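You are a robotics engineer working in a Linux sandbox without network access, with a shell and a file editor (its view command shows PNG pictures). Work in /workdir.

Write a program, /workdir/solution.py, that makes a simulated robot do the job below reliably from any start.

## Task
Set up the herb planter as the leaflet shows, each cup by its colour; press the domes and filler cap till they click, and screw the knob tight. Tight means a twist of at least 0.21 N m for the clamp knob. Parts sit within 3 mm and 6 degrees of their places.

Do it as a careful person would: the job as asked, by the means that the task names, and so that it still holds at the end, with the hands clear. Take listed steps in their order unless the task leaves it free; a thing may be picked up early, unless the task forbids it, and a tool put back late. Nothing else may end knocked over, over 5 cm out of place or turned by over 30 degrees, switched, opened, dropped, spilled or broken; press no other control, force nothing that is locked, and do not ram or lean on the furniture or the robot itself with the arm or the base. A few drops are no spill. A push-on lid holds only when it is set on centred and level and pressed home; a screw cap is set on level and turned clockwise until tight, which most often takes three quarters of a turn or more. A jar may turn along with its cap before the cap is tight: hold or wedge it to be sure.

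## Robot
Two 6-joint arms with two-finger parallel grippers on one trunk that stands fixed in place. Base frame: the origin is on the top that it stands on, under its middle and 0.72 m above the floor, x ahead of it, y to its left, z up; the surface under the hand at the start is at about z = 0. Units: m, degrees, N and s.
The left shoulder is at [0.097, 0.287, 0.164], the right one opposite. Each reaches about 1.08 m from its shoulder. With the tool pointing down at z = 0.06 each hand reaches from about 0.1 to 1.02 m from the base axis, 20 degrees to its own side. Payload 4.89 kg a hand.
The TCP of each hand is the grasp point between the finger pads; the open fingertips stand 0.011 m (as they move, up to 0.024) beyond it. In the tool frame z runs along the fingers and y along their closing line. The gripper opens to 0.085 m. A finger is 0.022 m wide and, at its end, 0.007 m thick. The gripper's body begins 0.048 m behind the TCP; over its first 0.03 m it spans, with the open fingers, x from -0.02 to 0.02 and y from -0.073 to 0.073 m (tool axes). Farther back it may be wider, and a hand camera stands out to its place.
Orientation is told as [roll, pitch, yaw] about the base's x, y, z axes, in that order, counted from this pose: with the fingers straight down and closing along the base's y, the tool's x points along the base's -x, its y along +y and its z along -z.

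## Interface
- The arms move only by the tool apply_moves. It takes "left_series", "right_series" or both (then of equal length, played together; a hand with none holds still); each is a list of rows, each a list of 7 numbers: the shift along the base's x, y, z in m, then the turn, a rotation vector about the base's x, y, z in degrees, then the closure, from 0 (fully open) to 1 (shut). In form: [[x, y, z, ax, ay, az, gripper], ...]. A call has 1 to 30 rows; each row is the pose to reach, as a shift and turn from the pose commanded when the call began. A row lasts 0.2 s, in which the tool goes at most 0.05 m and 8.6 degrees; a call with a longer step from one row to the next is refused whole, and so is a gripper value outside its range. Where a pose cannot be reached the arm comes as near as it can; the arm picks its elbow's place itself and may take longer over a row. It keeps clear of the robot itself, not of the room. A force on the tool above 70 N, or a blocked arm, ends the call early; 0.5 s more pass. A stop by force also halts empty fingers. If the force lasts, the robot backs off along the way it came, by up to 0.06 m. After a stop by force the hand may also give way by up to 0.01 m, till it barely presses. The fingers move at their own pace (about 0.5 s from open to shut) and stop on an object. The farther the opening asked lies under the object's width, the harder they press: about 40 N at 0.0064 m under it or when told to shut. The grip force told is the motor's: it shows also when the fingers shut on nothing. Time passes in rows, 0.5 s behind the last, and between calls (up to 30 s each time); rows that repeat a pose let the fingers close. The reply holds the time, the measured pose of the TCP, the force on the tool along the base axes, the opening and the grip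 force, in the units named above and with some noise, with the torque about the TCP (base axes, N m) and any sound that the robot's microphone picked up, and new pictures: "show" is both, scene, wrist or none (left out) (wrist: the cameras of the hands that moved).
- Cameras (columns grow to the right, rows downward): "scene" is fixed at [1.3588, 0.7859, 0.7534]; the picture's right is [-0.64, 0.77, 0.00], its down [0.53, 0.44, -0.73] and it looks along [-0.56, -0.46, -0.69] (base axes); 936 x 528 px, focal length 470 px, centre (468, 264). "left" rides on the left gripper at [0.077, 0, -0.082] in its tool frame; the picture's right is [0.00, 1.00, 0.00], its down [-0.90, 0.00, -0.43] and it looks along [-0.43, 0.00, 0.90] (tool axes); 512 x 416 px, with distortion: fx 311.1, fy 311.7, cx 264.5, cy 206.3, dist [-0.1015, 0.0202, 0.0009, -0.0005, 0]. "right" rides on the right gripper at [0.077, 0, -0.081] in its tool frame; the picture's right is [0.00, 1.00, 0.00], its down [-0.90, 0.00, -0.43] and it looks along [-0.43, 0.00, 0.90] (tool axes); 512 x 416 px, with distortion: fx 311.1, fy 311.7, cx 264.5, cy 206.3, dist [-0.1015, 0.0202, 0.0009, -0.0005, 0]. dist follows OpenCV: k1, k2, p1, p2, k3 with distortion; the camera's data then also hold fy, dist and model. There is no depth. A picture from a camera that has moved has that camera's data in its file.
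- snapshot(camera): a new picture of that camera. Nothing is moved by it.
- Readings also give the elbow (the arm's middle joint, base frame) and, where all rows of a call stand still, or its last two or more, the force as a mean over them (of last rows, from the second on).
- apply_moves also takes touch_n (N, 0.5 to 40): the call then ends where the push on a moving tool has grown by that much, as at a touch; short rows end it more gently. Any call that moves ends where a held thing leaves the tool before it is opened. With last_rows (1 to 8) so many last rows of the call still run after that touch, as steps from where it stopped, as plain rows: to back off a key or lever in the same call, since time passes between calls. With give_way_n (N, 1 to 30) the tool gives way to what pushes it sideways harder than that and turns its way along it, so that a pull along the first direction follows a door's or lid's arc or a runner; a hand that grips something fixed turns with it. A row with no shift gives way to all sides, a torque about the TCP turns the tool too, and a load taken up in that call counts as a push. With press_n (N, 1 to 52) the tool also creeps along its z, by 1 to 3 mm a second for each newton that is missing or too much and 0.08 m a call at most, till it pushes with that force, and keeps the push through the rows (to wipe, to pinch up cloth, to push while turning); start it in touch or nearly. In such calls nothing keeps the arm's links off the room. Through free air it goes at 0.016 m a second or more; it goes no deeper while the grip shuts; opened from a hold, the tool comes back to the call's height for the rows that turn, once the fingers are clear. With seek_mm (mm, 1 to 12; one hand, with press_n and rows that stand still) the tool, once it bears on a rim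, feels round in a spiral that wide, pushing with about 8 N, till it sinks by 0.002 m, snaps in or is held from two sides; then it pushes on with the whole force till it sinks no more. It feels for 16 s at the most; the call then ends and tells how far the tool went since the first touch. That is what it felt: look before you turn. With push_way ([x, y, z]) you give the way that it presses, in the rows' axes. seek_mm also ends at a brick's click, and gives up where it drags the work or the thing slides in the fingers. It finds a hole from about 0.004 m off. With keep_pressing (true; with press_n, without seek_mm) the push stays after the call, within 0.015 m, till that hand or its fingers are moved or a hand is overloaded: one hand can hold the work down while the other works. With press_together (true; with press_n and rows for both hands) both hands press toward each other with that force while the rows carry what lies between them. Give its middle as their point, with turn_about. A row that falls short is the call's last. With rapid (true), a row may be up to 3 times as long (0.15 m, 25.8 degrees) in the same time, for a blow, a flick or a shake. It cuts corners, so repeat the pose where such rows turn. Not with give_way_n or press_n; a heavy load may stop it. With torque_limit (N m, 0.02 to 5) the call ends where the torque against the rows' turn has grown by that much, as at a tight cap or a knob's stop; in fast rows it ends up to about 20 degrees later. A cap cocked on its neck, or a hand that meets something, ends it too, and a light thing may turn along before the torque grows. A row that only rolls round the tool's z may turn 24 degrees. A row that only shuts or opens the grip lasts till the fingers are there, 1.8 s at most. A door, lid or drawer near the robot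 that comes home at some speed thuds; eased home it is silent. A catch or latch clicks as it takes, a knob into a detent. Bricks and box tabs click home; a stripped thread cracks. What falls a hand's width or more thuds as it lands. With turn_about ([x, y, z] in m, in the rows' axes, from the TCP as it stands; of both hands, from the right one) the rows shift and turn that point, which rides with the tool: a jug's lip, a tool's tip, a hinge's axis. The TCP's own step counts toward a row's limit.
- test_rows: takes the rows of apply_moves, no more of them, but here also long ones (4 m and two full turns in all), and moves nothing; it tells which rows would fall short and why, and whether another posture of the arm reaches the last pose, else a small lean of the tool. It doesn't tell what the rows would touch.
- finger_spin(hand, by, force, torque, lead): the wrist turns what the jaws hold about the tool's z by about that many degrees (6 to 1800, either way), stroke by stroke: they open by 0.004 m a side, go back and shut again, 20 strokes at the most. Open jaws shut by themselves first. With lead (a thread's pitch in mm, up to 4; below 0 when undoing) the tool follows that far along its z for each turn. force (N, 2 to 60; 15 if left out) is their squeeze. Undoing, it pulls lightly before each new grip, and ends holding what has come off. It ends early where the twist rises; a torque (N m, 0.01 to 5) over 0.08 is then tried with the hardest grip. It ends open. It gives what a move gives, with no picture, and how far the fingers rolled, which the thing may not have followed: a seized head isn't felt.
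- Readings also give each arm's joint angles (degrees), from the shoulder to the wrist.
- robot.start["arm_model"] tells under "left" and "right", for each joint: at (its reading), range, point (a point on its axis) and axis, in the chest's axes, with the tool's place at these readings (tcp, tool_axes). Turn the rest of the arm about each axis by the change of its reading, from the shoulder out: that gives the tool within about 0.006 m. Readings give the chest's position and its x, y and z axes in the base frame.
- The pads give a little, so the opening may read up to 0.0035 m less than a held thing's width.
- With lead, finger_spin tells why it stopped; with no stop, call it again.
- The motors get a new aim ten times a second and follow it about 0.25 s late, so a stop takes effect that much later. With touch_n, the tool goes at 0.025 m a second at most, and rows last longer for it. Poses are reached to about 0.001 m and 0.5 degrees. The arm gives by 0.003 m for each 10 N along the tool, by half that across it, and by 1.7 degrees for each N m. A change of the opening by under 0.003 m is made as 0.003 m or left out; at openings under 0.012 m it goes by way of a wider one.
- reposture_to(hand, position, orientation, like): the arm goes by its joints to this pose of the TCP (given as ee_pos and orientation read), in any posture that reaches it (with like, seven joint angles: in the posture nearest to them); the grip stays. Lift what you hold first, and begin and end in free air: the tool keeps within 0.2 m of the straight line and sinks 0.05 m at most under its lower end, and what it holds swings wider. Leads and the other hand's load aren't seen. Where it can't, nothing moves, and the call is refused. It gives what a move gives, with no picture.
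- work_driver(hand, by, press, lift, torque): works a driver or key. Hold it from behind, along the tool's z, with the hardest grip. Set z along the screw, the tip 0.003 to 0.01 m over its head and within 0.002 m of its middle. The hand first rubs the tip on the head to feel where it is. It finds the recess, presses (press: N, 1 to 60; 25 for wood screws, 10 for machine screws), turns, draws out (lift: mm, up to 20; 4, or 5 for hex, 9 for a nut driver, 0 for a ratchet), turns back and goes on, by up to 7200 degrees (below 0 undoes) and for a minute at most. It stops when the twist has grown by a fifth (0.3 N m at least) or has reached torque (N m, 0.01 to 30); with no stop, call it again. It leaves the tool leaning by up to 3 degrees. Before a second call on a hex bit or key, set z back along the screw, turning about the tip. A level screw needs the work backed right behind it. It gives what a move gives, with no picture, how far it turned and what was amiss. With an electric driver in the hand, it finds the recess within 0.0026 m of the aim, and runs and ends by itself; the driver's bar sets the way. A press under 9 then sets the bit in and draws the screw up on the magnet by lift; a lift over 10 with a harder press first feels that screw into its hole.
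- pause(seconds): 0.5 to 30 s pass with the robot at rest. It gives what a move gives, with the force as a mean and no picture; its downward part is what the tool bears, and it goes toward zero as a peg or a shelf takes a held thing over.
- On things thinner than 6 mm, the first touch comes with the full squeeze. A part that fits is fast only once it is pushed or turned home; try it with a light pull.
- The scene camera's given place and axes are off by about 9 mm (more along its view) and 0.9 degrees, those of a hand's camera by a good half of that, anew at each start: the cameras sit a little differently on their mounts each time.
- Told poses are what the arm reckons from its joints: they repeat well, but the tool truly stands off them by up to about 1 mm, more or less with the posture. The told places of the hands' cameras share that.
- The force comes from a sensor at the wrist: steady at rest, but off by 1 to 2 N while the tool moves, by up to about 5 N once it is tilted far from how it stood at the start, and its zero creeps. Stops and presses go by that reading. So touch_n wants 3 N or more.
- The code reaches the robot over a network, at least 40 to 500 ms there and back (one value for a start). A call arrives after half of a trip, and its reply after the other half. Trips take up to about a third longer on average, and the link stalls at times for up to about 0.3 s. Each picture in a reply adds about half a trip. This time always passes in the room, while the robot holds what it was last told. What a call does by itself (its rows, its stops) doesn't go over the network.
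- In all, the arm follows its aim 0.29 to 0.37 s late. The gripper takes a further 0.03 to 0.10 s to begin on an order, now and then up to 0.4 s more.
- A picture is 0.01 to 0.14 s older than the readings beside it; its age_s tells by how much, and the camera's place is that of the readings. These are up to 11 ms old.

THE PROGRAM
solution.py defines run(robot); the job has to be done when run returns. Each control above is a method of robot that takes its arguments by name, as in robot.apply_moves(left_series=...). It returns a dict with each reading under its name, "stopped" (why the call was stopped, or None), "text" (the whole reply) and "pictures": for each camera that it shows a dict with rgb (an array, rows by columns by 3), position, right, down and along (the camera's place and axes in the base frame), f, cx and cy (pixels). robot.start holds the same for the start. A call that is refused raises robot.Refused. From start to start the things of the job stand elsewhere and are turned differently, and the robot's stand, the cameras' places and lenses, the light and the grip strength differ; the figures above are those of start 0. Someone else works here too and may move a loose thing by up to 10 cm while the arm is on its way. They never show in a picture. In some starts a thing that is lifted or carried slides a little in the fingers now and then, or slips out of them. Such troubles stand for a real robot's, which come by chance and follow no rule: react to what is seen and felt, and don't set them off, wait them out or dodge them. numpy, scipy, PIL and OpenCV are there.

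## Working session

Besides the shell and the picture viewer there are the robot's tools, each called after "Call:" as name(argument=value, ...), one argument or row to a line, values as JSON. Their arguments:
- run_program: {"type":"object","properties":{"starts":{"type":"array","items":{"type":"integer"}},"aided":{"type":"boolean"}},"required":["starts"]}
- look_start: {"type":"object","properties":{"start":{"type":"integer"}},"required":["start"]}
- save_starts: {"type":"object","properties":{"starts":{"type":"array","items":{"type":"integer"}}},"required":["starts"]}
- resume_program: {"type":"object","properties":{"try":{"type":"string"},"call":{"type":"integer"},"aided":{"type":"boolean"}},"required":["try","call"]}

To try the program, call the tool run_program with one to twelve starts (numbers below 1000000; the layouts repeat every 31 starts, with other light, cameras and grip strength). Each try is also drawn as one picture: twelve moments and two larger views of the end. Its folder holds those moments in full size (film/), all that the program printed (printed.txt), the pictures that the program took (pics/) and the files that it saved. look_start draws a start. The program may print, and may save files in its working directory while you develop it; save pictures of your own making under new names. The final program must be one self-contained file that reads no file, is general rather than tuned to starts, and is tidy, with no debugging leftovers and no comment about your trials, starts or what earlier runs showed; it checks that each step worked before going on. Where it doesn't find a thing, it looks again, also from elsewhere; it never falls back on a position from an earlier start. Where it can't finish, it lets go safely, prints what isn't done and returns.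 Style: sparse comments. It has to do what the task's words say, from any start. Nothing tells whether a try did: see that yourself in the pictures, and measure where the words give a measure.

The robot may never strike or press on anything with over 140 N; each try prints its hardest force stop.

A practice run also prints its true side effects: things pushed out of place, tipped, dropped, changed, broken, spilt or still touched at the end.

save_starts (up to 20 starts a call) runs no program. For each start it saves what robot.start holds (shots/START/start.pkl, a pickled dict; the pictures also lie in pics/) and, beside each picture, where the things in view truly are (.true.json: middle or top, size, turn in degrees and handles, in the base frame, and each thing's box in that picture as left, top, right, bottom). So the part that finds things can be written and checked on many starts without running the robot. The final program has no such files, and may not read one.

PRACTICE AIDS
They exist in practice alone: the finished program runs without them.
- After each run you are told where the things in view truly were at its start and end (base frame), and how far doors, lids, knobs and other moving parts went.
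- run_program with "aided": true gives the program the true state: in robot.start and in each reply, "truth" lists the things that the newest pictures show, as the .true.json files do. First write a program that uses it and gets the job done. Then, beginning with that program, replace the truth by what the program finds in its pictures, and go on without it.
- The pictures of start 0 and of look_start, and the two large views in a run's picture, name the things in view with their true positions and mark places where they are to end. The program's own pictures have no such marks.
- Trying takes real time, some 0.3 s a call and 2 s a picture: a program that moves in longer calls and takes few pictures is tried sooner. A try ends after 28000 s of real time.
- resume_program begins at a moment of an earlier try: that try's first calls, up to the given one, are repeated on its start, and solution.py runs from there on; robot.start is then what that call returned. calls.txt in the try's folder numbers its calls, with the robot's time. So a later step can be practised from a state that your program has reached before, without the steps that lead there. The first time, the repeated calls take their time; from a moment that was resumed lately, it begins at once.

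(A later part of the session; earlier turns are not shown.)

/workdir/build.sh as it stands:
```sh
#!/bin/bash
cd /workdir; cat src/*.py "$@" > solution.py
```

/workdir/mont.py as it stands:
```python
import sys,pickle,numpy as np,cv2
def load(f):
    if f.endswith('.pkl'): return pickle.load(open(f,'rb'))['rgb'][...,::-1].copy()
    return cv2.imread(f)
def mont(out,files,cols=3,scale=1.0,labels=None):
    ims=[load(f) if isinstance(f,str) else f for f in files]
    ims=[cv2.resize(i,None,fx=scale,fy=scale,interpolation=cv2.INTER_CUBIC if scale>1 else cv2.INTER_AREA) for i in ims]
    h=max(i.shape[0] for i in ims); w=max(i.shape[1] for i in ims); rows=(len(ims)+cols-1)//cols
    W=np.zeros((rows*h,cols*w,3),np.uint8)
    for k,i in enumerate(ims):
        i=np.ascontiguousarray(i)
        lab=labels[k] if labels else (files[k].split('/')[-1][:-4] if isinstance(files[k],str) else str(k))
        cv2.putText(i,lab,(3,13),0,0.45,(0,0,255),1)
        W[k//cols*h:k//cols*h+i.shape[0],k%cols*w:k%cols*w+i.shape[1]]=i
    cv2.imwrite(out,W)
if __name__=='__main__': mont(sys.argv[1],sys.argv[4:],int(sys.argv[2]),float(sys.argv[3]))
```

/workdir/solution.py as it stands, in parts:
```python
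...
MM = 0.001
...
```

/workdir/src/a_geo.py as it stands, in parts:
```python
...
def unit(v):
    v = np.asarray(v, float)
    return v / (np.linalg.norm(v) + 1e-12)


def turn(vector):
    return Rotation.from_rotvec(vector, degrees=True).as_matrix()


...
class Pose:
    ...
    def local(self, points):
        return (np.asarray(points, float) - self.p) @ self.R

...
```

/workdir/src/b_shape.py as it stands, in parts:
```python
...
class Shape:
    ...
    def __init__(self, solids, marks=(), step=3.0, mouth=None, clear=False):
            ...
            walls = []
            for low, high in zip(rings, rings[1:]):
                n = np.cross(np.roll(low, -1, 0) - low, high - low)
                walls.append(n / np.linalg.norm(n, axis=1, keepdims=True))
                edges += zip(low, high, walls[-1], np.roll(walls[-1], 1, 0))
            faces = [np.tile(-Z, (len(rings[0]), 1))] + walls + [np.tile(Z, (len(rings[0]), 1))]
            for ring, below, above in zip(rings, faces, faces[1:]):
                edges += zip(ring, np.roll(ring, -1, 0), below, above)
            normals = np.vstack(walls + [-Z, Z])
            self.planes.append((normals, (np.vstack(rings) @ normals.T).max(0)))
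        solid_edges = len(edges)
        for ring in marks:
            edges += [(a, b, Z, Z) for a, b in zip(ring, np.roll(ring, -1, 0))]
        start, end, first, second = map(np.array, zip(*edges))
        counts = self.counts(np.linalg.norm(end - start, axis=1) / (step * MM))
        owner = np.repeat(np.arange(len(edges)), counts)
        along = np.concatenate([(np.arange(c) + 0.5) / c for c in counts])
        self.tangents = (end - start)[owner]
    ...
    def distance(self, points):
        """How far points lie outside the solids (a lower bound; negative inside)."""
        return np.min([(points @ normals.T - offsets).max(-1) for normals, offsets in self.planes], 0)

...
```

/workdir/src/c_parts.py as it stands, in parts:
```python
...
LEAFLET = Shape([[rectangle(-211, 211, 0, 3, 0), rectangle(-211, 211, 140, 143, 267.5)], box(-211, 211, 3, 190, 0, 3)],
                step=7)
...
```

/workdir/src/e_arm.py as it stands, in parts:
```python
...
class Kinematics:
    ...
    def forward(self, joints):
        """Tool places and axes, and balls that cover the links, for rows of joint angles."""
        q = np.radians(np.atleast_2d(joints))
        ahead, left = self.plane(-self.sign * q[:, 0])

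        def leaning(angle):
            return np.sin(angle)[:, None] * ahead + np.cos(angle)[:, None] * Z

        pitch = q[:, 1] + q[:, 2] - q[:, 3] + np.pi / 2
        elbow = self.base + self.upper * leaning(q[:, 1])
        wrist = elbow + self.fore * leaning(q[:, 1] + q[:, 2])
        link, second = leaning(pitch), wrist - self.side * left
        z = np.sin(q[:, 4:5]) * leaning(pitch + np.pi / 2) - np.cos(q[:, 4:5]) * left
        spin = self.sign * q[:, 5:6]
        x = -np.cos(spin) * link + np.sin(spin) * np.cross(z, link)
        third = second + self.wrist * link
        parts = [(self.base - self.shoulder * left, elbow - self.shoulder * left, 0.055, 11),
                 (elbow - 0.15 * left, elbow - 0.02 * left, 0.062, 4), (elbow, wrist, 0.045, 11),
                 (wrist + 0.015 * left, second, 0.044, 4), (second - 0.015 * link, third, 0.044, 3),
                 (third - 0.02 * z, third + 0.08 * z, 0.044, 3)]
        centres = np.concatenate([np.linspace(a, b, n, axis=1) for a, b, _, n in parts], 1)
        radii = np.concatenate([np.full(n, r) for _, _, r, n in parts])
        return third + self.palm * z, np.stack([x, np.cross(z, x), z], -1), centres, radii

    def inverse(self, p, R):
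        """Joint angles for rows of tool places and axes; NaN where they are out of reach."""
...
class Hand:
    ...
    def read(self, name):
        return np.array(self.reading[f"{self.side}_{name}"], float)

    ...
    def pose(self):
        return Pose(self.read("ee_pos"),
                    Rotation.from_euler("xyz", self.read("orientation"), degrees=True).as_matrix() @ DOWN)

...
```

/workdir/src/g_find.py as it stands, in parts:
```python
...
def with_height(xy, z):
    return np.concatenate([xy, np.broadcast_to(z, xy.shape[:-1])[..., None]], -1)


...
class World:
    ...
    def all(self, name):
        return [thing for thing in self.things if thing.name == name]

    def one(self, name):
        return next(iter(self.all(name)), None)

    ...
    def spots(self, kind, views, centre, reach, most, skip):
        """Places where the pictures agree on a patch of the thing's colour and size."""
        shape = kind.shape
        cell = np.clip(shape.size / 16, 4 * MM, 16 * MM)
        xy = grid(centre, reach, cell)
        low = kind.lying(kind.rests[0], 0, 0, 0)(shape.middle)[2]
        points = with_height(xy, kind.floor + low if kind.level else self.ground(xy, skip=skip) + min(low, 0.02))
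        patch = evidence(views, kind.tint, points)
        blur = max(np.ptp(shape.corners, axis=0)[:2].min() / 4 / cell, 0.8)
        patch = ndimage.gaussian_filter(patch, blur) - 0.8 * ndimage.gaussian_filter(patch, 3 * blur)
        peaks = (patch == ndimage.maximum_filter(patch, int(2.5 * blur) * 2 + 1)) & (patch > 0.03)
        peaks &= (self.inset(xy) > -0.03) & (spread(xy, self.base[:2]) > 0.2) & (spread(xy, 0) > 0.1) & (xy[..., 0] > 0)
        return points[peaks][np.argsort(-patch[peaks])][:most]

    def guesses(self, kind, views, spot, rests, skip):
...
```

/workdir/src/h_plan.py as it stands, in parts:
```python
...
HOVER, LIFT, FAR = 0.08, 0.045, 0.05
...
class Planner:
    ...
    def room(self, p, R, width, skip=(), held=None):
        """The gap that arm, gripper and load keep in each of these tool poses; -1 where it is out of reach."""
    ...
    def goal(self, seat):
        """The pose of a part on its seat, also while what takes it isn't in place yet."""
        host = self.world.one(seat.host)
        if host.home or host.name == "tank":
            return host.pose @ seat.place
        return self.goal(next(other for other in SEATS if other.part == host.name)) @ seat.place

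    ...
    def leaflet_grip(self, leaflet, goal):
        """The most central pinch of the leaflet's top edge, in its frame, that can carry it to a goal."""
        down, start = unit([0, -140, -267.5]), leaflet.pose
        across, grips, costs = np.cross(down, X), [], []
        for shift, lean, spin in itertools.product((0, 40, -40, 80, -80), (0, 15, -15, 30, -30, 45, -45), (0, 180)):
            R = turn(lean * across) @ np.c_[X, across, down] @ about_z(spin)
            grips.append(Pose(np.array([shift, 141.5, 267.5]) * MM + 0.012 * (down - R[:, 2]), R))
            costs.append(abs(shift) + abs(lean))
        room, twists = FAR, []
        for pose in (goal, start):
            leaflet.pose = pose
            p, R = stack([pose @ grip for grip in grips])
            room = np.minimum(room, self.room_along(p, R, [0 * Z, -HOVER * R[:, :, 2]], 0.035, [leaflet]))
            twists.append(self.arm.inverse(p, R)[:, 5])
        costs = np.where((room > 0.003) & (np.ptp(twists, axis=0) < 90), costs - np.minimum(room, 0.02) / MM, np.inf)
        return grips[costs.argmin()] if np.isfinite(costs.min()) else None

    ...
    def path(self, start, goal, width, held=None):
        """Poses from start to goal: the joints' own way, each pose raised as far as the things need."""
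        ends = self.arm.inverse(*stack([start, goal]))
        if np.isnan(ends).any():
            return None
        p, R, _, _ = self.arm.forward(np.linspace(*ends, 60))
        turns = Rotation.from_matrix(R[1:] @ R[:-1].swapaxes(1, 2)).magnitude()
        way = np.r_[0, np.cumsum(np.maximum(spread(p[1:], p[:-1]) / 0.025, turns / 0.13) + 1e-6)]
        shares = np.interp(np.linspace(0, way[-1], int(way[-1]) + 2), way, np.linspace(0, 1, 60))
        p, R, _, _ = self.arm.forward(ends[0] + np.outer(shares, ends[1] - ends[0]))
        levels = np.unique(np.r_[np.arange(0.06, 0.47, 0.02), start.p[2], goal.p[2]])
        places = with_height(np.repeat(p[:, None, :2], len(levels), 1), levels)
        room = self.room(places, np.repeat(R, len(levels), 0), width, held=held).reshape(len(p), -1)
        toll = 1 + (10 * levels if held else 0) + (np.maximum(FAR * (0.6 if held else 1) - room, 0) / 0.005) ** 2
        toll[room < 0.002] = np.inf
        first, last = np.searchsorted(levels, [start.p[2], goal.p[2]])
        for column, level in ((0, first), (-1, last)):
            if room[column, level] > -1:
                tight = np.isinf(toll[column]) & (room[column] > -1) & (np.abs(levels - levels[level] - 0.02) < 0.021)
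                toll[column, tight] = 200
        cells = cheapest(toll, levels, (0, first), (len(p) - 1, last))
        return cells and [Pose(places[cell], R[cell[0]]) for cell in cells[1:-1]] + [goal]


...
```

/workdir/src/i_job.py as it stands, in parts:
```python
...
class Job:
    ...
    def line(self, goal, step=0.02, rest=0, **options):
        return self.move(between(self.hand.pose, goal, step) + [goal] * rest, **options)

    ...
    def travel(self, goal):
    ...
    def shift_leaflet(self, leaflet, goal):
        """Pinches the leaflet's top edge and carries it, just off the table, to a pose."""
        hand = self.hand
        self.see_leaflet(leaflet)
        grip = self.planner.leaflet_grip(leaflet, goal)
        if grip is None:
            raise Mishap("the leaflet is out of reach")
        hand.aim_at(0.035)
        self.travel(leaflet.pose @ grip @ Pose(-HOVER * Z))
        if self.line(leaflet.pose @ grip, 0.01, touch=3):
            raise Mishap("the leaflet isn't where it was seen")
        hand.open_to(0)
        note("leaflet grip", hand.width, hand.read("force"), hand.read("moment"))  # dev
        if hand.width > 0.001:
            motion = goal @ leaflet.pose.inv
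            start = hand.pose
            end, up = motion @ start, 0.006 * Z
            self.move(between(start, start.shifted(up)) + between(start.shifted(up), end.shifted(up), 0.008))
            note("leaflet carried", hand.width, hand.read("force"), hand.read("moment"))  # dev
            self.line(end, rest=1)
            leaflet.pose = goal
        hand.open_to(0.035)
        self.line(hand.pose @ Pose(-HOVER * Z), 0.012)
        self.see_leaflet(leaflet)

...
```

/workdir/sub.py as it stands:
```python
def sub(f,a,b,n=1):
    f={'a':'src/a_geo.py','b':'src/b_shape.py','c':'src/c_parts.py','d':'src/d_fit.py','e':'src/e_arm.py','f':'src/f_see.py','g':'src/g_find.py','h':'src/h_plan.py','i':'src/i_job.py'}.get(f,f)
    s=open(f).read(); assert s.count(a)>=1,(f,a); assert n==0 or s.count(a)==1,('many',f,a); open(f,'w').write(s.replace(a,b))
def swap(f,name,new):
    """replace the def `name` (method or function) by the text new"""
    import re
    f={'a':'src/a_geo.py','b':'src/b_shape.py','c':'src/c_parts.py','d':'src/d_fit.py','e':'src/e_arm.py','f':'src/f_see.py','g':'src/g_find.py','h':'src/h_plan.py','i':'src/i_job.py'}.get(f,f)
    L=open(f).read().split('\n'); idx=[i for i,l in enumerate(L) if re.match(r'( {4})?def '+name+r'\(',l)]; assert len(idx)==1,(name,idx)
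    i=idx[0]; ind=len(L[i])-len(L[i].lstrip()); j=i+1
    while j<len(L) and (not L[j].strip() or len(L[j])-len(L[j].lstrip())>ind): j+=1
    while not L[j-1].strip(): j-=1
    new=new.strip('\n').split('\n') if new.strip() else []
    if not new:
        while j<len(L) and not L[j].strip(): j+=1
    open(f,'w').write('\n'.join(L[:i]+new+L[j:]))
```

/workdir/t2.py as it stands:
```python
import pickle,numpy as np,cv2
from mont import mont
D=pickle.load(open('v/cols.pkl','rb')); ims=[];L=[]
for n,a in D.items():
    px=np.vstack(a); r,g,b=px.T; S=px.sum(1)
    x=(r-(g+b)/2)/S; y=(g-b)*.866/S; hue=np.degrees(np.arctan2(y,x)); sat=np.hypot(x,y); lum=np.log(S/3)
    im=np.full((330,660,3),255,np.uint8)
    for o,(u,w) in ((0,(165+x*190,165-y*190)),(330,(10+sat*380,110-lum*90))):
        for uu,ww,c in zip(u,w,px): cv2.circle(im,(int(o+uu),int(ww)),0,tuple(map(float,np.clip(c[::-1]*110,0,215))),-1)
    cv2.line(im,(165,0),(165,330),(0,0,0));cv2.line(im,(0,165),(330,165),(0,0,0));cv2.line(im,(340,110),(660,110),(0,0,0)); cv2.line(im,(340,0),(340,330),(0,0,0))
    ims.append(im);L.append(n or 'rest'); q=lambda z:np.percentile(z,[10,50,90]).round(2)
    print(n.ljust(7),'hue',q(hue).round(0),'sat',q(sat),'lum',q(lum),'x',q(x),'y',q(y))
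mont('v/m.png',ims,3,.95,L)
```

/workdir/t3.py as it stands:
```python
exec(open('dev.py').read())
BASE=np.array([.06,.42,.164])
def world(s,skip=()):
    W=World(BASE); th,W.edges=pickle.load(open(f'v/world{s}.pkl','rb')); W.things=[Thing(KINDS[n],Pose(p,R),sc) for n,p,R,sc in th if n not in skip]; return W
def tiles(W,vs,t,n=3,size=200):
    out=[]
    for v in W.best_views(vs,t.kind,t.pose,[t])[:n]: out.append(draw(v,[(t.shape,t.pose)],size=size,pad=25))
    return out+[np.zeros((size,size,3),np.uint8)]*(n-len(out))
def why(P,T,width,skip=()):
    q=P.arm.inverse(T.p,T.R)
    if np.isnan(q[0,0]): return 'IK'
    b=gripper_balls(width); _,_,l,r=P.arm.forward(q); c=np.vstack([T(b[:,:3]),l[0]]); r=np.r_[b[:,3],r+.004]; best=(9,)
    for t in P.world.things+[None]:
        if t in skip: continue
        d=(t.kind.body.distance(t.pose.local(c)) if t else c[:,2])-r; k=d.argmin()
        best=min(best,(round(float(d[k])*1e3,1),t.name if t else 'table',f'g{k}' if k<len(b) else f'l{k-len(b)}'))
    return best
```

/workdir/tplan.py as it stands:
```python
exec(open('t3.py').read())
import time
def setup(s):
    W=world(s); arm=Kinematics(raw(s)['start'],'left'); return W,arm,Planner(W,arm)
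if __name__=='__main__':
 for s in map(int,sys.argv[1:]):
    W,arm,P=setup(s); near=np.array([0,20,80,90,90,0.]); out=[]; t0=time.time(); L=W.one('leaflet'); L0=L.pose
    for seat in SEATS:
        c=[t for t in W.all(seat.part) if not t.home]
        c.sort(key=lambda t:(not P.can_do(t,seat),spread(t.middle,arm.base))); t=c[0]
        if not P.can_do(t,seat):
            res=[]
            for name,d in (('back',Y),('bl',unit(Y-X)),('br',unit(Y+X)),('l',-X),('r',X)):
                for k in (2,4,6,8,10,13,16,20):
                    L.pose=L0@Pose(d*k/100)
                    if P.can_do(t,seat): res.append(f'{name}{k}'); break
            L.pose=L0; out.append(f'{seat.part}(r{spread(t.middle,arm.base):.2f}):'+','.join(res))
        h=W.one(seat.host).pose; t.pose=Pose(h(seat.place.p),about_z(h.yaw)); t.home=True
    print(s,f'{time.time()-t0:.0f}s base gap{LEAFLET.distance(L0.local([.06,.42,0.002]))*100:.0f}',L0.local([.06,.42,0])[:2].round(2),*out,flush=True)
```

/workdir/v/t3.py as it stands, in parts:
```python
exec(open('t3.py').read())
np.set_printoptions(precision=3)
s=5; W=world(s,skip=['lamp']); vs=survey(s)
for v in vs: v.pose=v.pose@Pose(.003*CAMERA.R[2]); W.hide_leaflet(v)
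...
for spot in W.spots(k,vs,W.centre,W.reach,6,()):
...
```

```bash
cd /workdir && cat > v/t22.py <<'EOF'
exec(open('tplan.py').read().split("if __name__")[0])
np.set_printoptions(precision=0,suppress=True)
for s in map(int,sys.argv[1:]):
    W,arm,P=setup(s); L=W.one('leaflet'); print(s, arm.limits.T)
    down=unit([0,-140,-267.5]); across=np.cross(down,X)
    for shift in (0,80):
      for lean in (0,30,-30):
        R = turn(lean * across) @ np.c_[X, across, down]
        g=Pose(np.array([shift, 141.5, 267.5]) * MM + 0.012 * (down - R[:, 2]), R)
        T=L.pose@g; T2=T@Pose(-HOVER*Z)
        print(' ',shift,lean,why(P,T,.035,[L]),why(P,T2,.035,[L]),arm.inverse(T.p,T.R)[0],arm.inverse(T2.p,T2.R)[0], P.room(T.p,T.R,.035,[L])/MM)
EOF
python v/t22.py 17 19 28
```

```text
17 [[-168.  -93.   12.  -64. -168. -173.]
 [ 168.  110.  162.  271.  168.  173.]]
  0 0 (9,) (9,) [-73. -31. 125.  82.  65. 153.] [-80. -30. 113.  68.  67. 146.] [-13.]
  0 30 (9,) IK [-89. -61. 141.  89.  51. 150.] [nan nan nan nan nan nan] [-26.]
  0 -30 (9,) (9,) [-63.  -8. 109.  63.  75. 153.] [-66.  -3.  95.  54.  76. 151.] [-4.]
  80 0 (9,) (9,) [-68. -18. 118.  91.  64. 159.] [-73. -18. 107.  77.  65. 153.] [-14.]
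  80 30 (9,) (9,) [-74. -38. 140. 122.  55. 169.] [-89. -49. 131.  91.  51. 151.] [-12.]
  80 -30 (9,) (9,) [-61.   3.  98.  65.  73. 155.] [-63.   8.  84.  54.  75. 153.] [-4.]
19 [[-168.  -93.   12.  -64. -168. -173.]
 [ 168.  110.  162.  271.  168.  173.]]
  0 0 (9,) (9,) [-70. -26. 121.  79.  68. 142.] [-76. -24. 109.  66.  69. 136.] [-27.]
  0 30 (9,) (9,) [-90. -53. 138.  81.  50. 131.] [-112.  -55.  124.   49.   55.  104.] [-41.]
  0 -30 (9,) (9,) [-58.  -4. 105.  62.  80. 146.] [-60.   1.  91.  53.  81. 145.] [-2.]
  80 0 (9,) (9,) [-63. -13. 114.  87.  66. 149.] [-68. -13. 103.  74.  67. 144.] [-12.]
  80 30 (9,) (9,) [-73. -34. 136. 113.  51. 153.] [-86. -42. 127.  86.  50. 137.] [-33.]
  80 -30 (9,) (9,) [-55.   7.  94.  62.  78. 149.] [-57.  12.  79.  52.  79. 147.] [-2.]
28 [[-168.  -93.   12.  -64. -168. -173.]
 [ 168.  110.  162.  271.  168.  173.]]
  0 0 (9,) (9,) [-77. -33. 126.  81.  65. 155.] [-85. -32. 114.  67.  66. 147.] [-11.]
  0 30 (9,) IK [-94. -63. 142.  88.  51. 151.] [nan nan nan nan nan nan] [-17.]
  0 -30 (9,) (9,) [-68.  -9. 110.  63.  74. 154.] [-71.  -4.  96.  54.  76. 151.] [-11.]
  80 0 (9,) (9,) [-72. -19. 119.  91.  64. 160.] [-78. -20. 108.  77.  65. 154.] [-9.]
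  80 30 (9,) (9,) [-78. -40. 141. 122.  55. 170.] [-94. -51. 132.  90.  51. 152.] [-10.]
  80 -30 (9,) (9,) [-66.   2.  99.  65.  73. 156.] [-68.   7.  85.  55.  74. 153.] [-9.]
```

```bash
cd /workdir && cat v/t2.py; sed -n 20,80p dev.py; python v/t2.py 19:dome 6:pump
```

```text
exec(open('t3.py').read())
ims=[];lab=[]
for a in sys.argv[1:]:
    s,n,*thr=a.split(':'); s=int(s); W=world(s); vs=survey(s)
    for v in vs: W.hide_leaflet(v) if n!='leaflet' else None
    for t in W.all(n):
        if t.score<float(thr[0] if thr else 9): ims+=tiles(W,vs,t,3,190); lab+=[f'{s} {n} {t.score:.2f}',f't{t.pose.tilt:.0f} z{t.pose.p[2]*1e3:.0f}',f'{t.middle[0]:.2f},{t.middle[1]:.2f}']
mont('v/m.png',ims,9,1,lab)
    if size: zoom=size/max(hi-lo)
    im=cv2.resize(im[lo[1]:hi[1],lo[0]:hi[0]],None,fx=zoom,fy=zoom,interpolation=cv2.INTER_CUBIC)
    for uv,o in uvs:
        for p,q in zip((uv-lo+.5)*zoom-.5,o): cv2.circle(im,(int(p[0]*16),int(p[1]*16)),12,(255,255,0) if q else (255,0,255),-1,cv2.LINE_AA,4)
    return im
def ortho(v,pose,z,xr,yr,res=.25):
    xs=np.arange(xr[0],xr[1],res); ys=np.arange(yr[1],yr[0],-res)
    P=np.stack([*np.meshgrid(xs,ys),np.full((len(ys),len(xs)),z)],-1)*MM
    im=sample(v.rgb,v.project(pose(P)))[...,::-1].clip(0,255).astype(np.uint8).copy()
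    for x in range(int(np.ceil(xr[0]/10))*10,int(xr[1]),10):
        u=int((x-xr[0])/res); cv2.line(im,(u,0),(u,6),(0,255,255)); 
        if x%20==0: cv2.putText(im,str(x),(u-10,28),0,.4,(0,255,255))
    for y in range(int(np.ceil(yr[0]/10))*10,int(yr[1]),10):
        u=int((yr[1]-y)/res); cv2.line(im,(0,u),(6,u),(0,255,255)); cv2.putText(im,str(y),(8,u+4),0,.4,(0,255,255))
    return im
def fit_dims(groups,make,dims,free,reaches=(6,4,3,2,2,2),step=2.,slack_d=3,verbose=True):
    """groups: [views,pose,slack]"""
    from scipy.optimize import least_squares
    dims=dict(dims); orig=Shape.counts
    for reach in reaches:
        Shape.counts=staticmethod(orig); keep=[]
        def rec(l): keep.append(orig(l)); return keep[0]
        Shape.counts=staticmethod(rec); sh=make(dims); 
        Shape.counts=staticmethod(lambda l:keep[0])
        ms=[[(v,match_edges(v,sh,g[1],reach)) for v in g[0]] for g in groups]
        n=len(free); cache={}
        def mk(x):
            k=tuple(x[:n])
            if k not in cache: cache[k]=make({**dims,**{f:dims[f]+x[i]*1000 for i,f in enumerate(free)}})
            return cache[k]
        def ps(x,j): return Pose(groups[j][1].p).nudged(x[n+6*j:n+6*j+6])@Pose(R=groups[j][1].R)
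        def misses(x):
            s=mk(x); return np.concatenate([edge_misses(v,s,ps(x,j),m) for j,mm in enumerate(ms) for v,m in mm if m])
        w=np.concatenate([m[3] for mm in ms for v,m in mm if m])
        sl=np.r_[np.full(n,slack_d*MM),np.concatenate([np.r_[np.array(g[2][:3])*MM,np.radians(g[2][3:])]+1e-7 for g in groups])]
        x=solve(misses,w,sl,np.zeros(len(sl)),.45*reach); r=misses(x)
        for j,g in enumerate(groups): g[1]=ps(x,j)
        for i,f in enumerate(free): dims[f]+=x[i]*1000
    Shape.counts=staticmethod(orig)
    if verbose:
        print({k:round(float(v),2) for k,v in dims.items()},'med',np.median(np.abs(r[w>0])).round(2),'found',(w>0).mean().round(2))
        for g in groups: print('   ',g[1].p,round(g[1].yaw,2),round(g[1].tilt,2))
    return dims
STARTS=list(range(32))+[34,42]
def raw(s): return pickle.load(open(glob.glob(f'/workdir/runs/0[01][089]_start{s}/survey.pkl')[0],'rb'))
def truth(s):
    out=[]
    for f in glob.glob(f'/workdir/shots/{s%31}/**/*.true.json',recursive=True):
        for t in json.load(open(f))['things']:
            if not any(o['centre']==t['centre'] for o in out): out.append(t)
    return out
def old_mask(v):
    m=np.ones(v.clear.shape,np.uint8)
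    cv2.fillPoly(m,[np.array([[0,416],[0,290],[50,290],[120,235],[165,235],[175,290],[135,385],[380,385],[350,290],[355,235],[400,235],[470,300],[512,300],[512,416]])],0)
    m[:2]=0;m[-2:]=0;m[:,:2]=0;m[:,-2:]=0
    v.clear=m; return v
def survey(s):
    d=raw(s); m=Pose(*pickle.load(open('/workdir/mounts.pkl','rb'))[s]); vs=[]
    for p in d['pics']:
        v=View(p,m); v.cover(fingers(p['w']).silhouette(v,Pose(p['ee'],p['R'])),4); vs.append(v)
    g=table_grey(vs)
```

View /workdir/v/m.png

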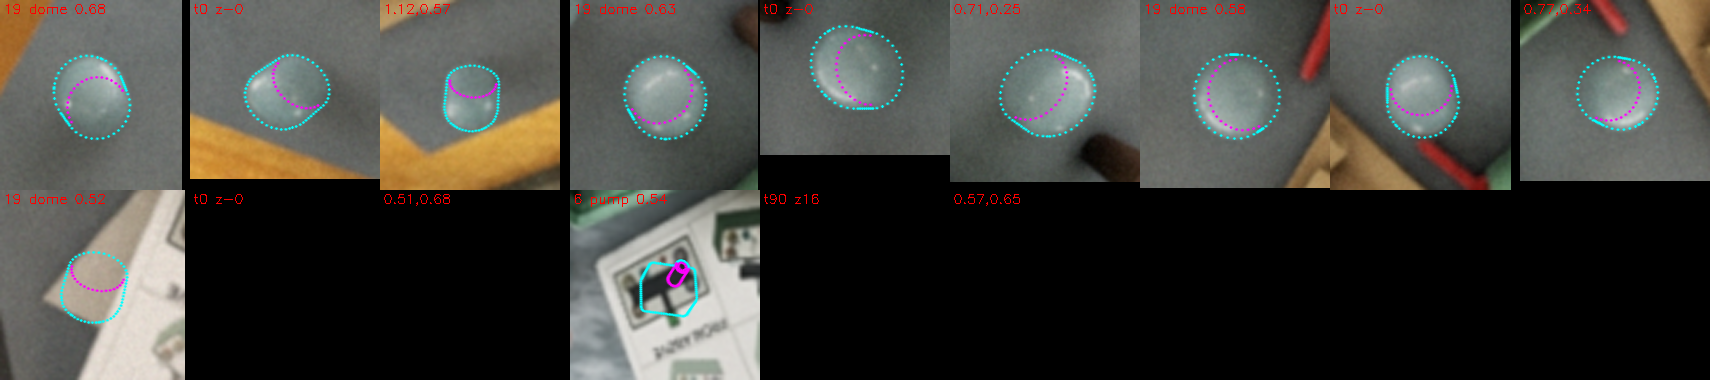

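```bash
cd /workdir && python - <<'EOF'
from sub import *
sub('g','''        return points[peaks][np.argsort(-patch[peaks])][:most]
''','''        for leaflet in set(self.all("leaflet")) - set(skip):
            peaks &= LEAFLET.distance(leaflet.pose.local(with_height(xy, 0.001))) > 0
        return points[peaks][np.argsort(-patch[peaks])][:most]
''')
sub('h','itertools.product((0, 40, -40, 80, -80), (0, 15, -15, 30, -30, 45, -45), (0, 180))','itertools.product(range(-160, 161, 40), range(-60, 61, 15), (0, 180))')
EOF
cat tfind.py; python tfind.py 19; python v/t2.py 19:dome; python v/t21.py 17 19 27 28
```

```text
exec(open('dev.py').read())
import time
BASE=np.array([.06,.42,.164])
def detect(s):
    vs=survey(s); W=World(BASE); W.map_table(vs); t=time.time()
    W.complete(vs,['tank','tray']); dz=W.height_error(vs)
    for v in vs: v.pose=v.pose@Pose(dz*CAMERA.R[2])
    W.things=[W.refine(t.kind,t.pose,vs,[t]) for t in W.things]
    W.complete(vs,KINDS)
    return vs,W,dz,time.time()-t
if __name__=='__main__':
  for s in map(int,sys.argv[1:]):
    vs,W,dz,dt=detect(s); out=[f'{s} dz{dz*1e3:.1f} {dt:.0f}s']
    out+=[f'{n}:MISSING' for n,k in KINDS.items() if len(W.all(n))<k.count]
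    out+=[f'{t.name}:{t.score:.2f}' for t in W.things if t.score<.45]+[f'post{t.score:.2f}' for t in W.all('post')]
    out+=[f'{t.name}:tilt{t.pose.tilt:.0f}' for t in W.things if t.name in('cap','knob','dome') and t.pose.tilt>25]
    for t in truth(s):
        n=NAMES[t['name']][0]; c=W.all(n)
        if not c: continue
        x=min(c,key=lambda x:np.linalg.norm(x.middle-t['centre'])); d=(x.middle-t['centre'])*1000
        dy=wrap(x.pose.yaw-t['yaw'],x.kind.period) if x.kind.period else 0
        if np.abs(d).max()>3.2 or abs(x.pose.tilt-t['tilt'])>6 or abs(dy)>3: out.append(f"[{n} {d.round().astype(int)} t{x.pose.tilt:.0f}/{t['tilt']} y{dy:.0f} {x.score:.2f}]")
    print(*out,flush=True)
    pickle.dump(([(x.name,x.pose.p,x.pose.R,x.score) for x in W.things],W.edges),open(f'v/world{s}.pkl','wb'))
19 dz-0.0 28s post0.71 [pump [ 1 -1 -1] t8/11 y-11 0.46]
17 [('pellet', array([732., 715.,  31.]), True)] leaflet [458. 471.   0.] 49 base in leaflet [-300.  266.  164.]
   b 001 001 001 001 011
   br 111 111 111 111 111
   bl 001 000 000 001 000
   r 111 111 111 111 111
   l 000 000 000 000 000
   grip at start True
19 [('dome', array([1123.,  568.,   18.]), True)] leaflet [434. 450.   0.] 35 base in leaflet [-322.  192.  164.]
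   b 101 111 111 111 111
   br 111 111 111 111 111
   bl 001 001 001 001 001
   r 110 110 110 110 110
   l 000 000 000 000 000
   grip at start True
27 [('stick', array([919., 779.,   7.]), True)] leaflet [428. 497.   0.] 48 base in leaflet [-302.  224.  164.]
   b 001 001 001 001 001
   br 101 101 101 101 101
   bl 000 001 001 001 001
   r 100 101 101 101 001
   l 000 000 000 000 000
   grip at start False
28 [('orange', array([785., 737.,  28.]), True), ('pellet', array([944., 750.,  31.]), True)] leaflet [454. 496.   0.] 54 base in leaflet [-291.  277.  164.]
   b 002 002 002 002 002
   br 101 102 102 102 102
   bl 001 000 000 000 000
   r 101 102 102 102 102
   l 000 000 000 000 000
   grip at start False
```

View /workdir/v/m.png

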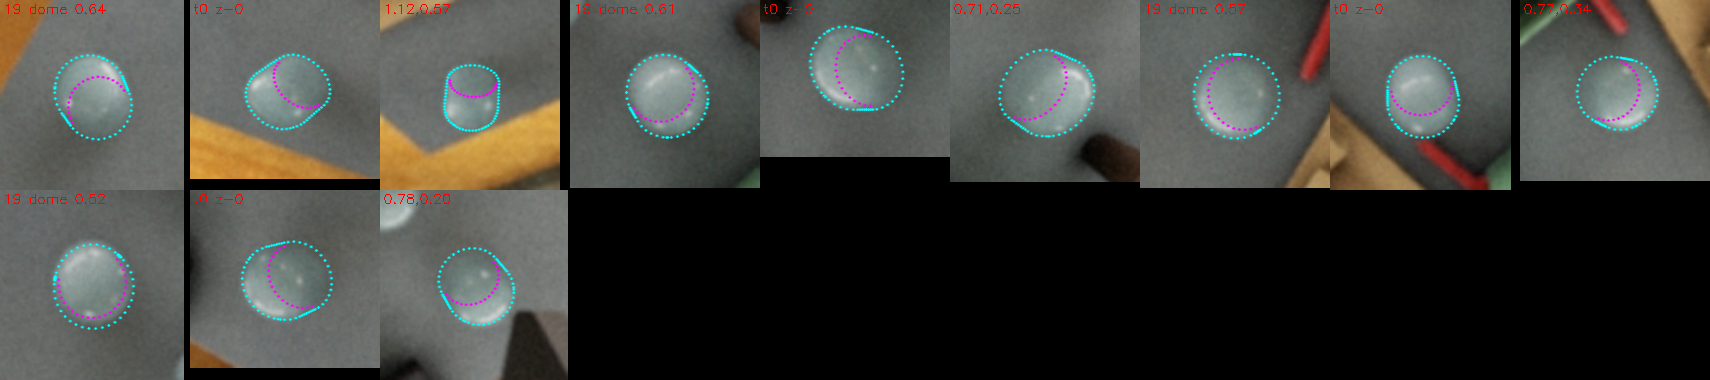

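```bash
cd /workdir && cat > v/t22.py <<'EOF'
exec(open('tplan.py').read().split("if __name__")[0])
np.set_printoptions(precision=0,suppress=True)
for s in map(int,sys.argv[1:]):
    W,arm,P=setup(s); L=W.one('leaflet'); print(s)
    down=unit([0,-140,-267.5]); across=np.cross(down,X)
    for shift in (-80,0,80,160):
      out=[]
      for lean in (-60,-45,-30,0,30):
        R = turn(lean * across) @ np.c_[X, across, down]
        g=Pose(np.array([shift, 141.5, 267.5]) * MM + 0.012 * (down - R[:, 2]), R)
        o=[]
        for T in (L.pose@g, L.pose@g@Pose(-HOVER*Z)):
            q=arm.inverse(T.p,T.R)
            if np.isnan(q).any(): o.append('IK'); continue
            _,_,l,r=arm.forward(q); d=LEAFLET.distance(L.pose.local(l[0]))-r-.004
            o.append(f'{P.room(T.p,T.R,.035,[L])[0]/MM:.0f}@l{d.argmin()}')
        out.append('/'.join(o))
      print('  ',shift,*out)
EOF
python v/t22.py 27 28
```

```text
27
   -80 -3@l3/-15@l2 -13@l0/-15@l0 -26@l0/-30@l0 -43@l1/-49@l1 IK/IK
   0 -13@l2/-25@l2 -9@l2/-21@l2 -16@l0/-20@l0 -41@l0/-37@l1 -47@l1/-51@l3
   80 -24@l2/-35@l2 -19@l2/-32@l2 -13@l2/-25@l2 -26@l0/-37@l0 -40@l0/-53@l1
   160 -34@l2/-42@l2 -30@l2/-38@l2 -23@l2/-34@l2 -17@l0/-26@l0 -29@l0/-39@l0
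28
   -80 3@l3/-11@l3 -7@l0/-11@l0 -10@l0/-15@l1 -24@l1/-29@l2 IK/IK
   0 -13@l3/-31@l3 -4@l3/-17@l3 -11@l0/-14@l1 -11@l1/-25@l1 -17@l1/IK
   80 -34@l3/-52@l3 -19@l3/-36@l3 -9@l3/-21@l3 -9@l0/-21@l1 -10@l1/-18@l1
   160 -55@l3/-49@l3 -40@l3/-53@l3 -24@l3/-37@l3 -11@l0/-19@l1 IK/-21@l1
```

```bash
cd /workdir && python - <<'EOF'
from sub import *
sub('b','''            normals = np.vstack(walls + [-Z, Z])
''','''            bevels = [unit(a + b) for _, _, a, b in edges[-12:]] if len(rings[0]) == 4 else []
            normals = np.vstack(walls + bevels + [-Z, Z])
''')
sub('e','''        parts = [(self.base - self.shoulder * left, elbow - self.shoulder * left, 0.055, 11),
                 (elbow - 0.15 * left, elbow - 0.02 * left, 0.062, 4), (elbow, wrist, 0.045, 11),
''','''        parts = [(self.base - 0.158 * left, self.base - 0.11 * left, 0.057, 2),
                 (self.base - self.shoulder * left, elbow - self.shoulder * left, 0.05, 15),
                 (elbow - 0.15 * left, elbow - 0.02 * left, 0.06, 4), (elbow, wrist, 0.043, 11),
''')
sub('h','''[0 * Z, -HOVER * R[:, :, 2]], 0.035, [leaflet]))''','''[0 * Z, -LIFT * R[:, :, 2]], 0.035, [leaflet]))''')
sub('h','''        costs = np.where((room > 0.003) & (np.ptp(twists, axis=0) < 90), costs - np.minimum(room, 0.02) / MM, np.inf)
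''','''        costs += 20 * np.maximum(0.006 - room, 0) / MM
        costs[(room < -0.007) | (np.ptp(twists, axis=0) > 90)] = np.inf
''')
sub('i','self.travel(leaflet.pose @ grip @ Pose(-HOVER * Z))','self.travel(leaflet.pose @ grip @ Pose(-LIFT * Z))')
sub('i','self.line(hand.pose @ Pose(-HOVER * Z), 0.012)','self.line(hand.pose @ Pose(-LIFT * Z), 0.012)')
sub('h','''        toll[room < 0.002] = np.inf
        first, last = np.searchsorted(levels, [start.p[2], goal.p[2]])
''','''        first, last = np.searchsorted(levels, [start.p[2], goal.p[2]])
        toll[room < 0.002] *= 3
        toll[room < np.clip(min(room[0, first], room[-1, last]) - 0.001, -0.008, 0.002)] = np.inf
''')
sub('h','toll[column, tight] = 200','toll[column, tight] = 600')
EOF
python v/t22.py 27 28;  python v/t21.py 17 27 28
```

```text
27
   -80 -8@l0/-8@l0 -21@l0/-23@l0 -37@l0/-41@l0 -41@l0/-47@l4 IK/IK
   0 -2@l0/-10@l4 -13@l0/-16@l0 -24@l0/-30@l0 -54@l0/-52@l0 -45@l4/-52@l6
   80 -9@l6/-22@l5 -7@l4/-16@l4 -16@l0/-21@l0 -37@l0/-50@l0 -56@l0/-39@l4
   160 -21@l5/-36@l5 -15@l5/-29@l5 -10@l4/-20@l4 -26@l0/-37@l0 -39@l0/-55@l0
28
   -80 1@l0/-8@l6 -6@l0/-9@l0 -14@l0/-18@l0 -12@l0/-21@l5 IK/IK
   0 -9@l6/-28@l6 -3@l0/-14@l6 -9@l0/-13@l0 -21@l0/-16@l0 -10@l4/IK
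   80 -29@l6/-50@l6 -16@l6/-33@l6 -6@l0/-17@l6 -15@l0/-22@l0 -23@l0/-14@l4
   160 -50@l6/-46@l7 -36@l6/-48@l6 -21@l6/-35@l6 -10@l0/-17@l0 IK/-20@l0
28 [('pellet', array([944., 750.,  31.]), True)] leaflet [454. 496.   0.] 54 base in leaflet [-291.  277.  164.]
   b 001 001 001 001 011
   br 111 111 111 111 111
   bl 001 001 001 001 000
   r 111 111 111 111 111
   l 000 000 000 000 000
   grip at start True
```

```bash
cd /workdir && ./build.sh devrun.py && python -c "import ast;ast.parse(open('solution.py').read())" && python -m pyflakes solution.py 2>/dev/null | head
```

```text
(no output)
```

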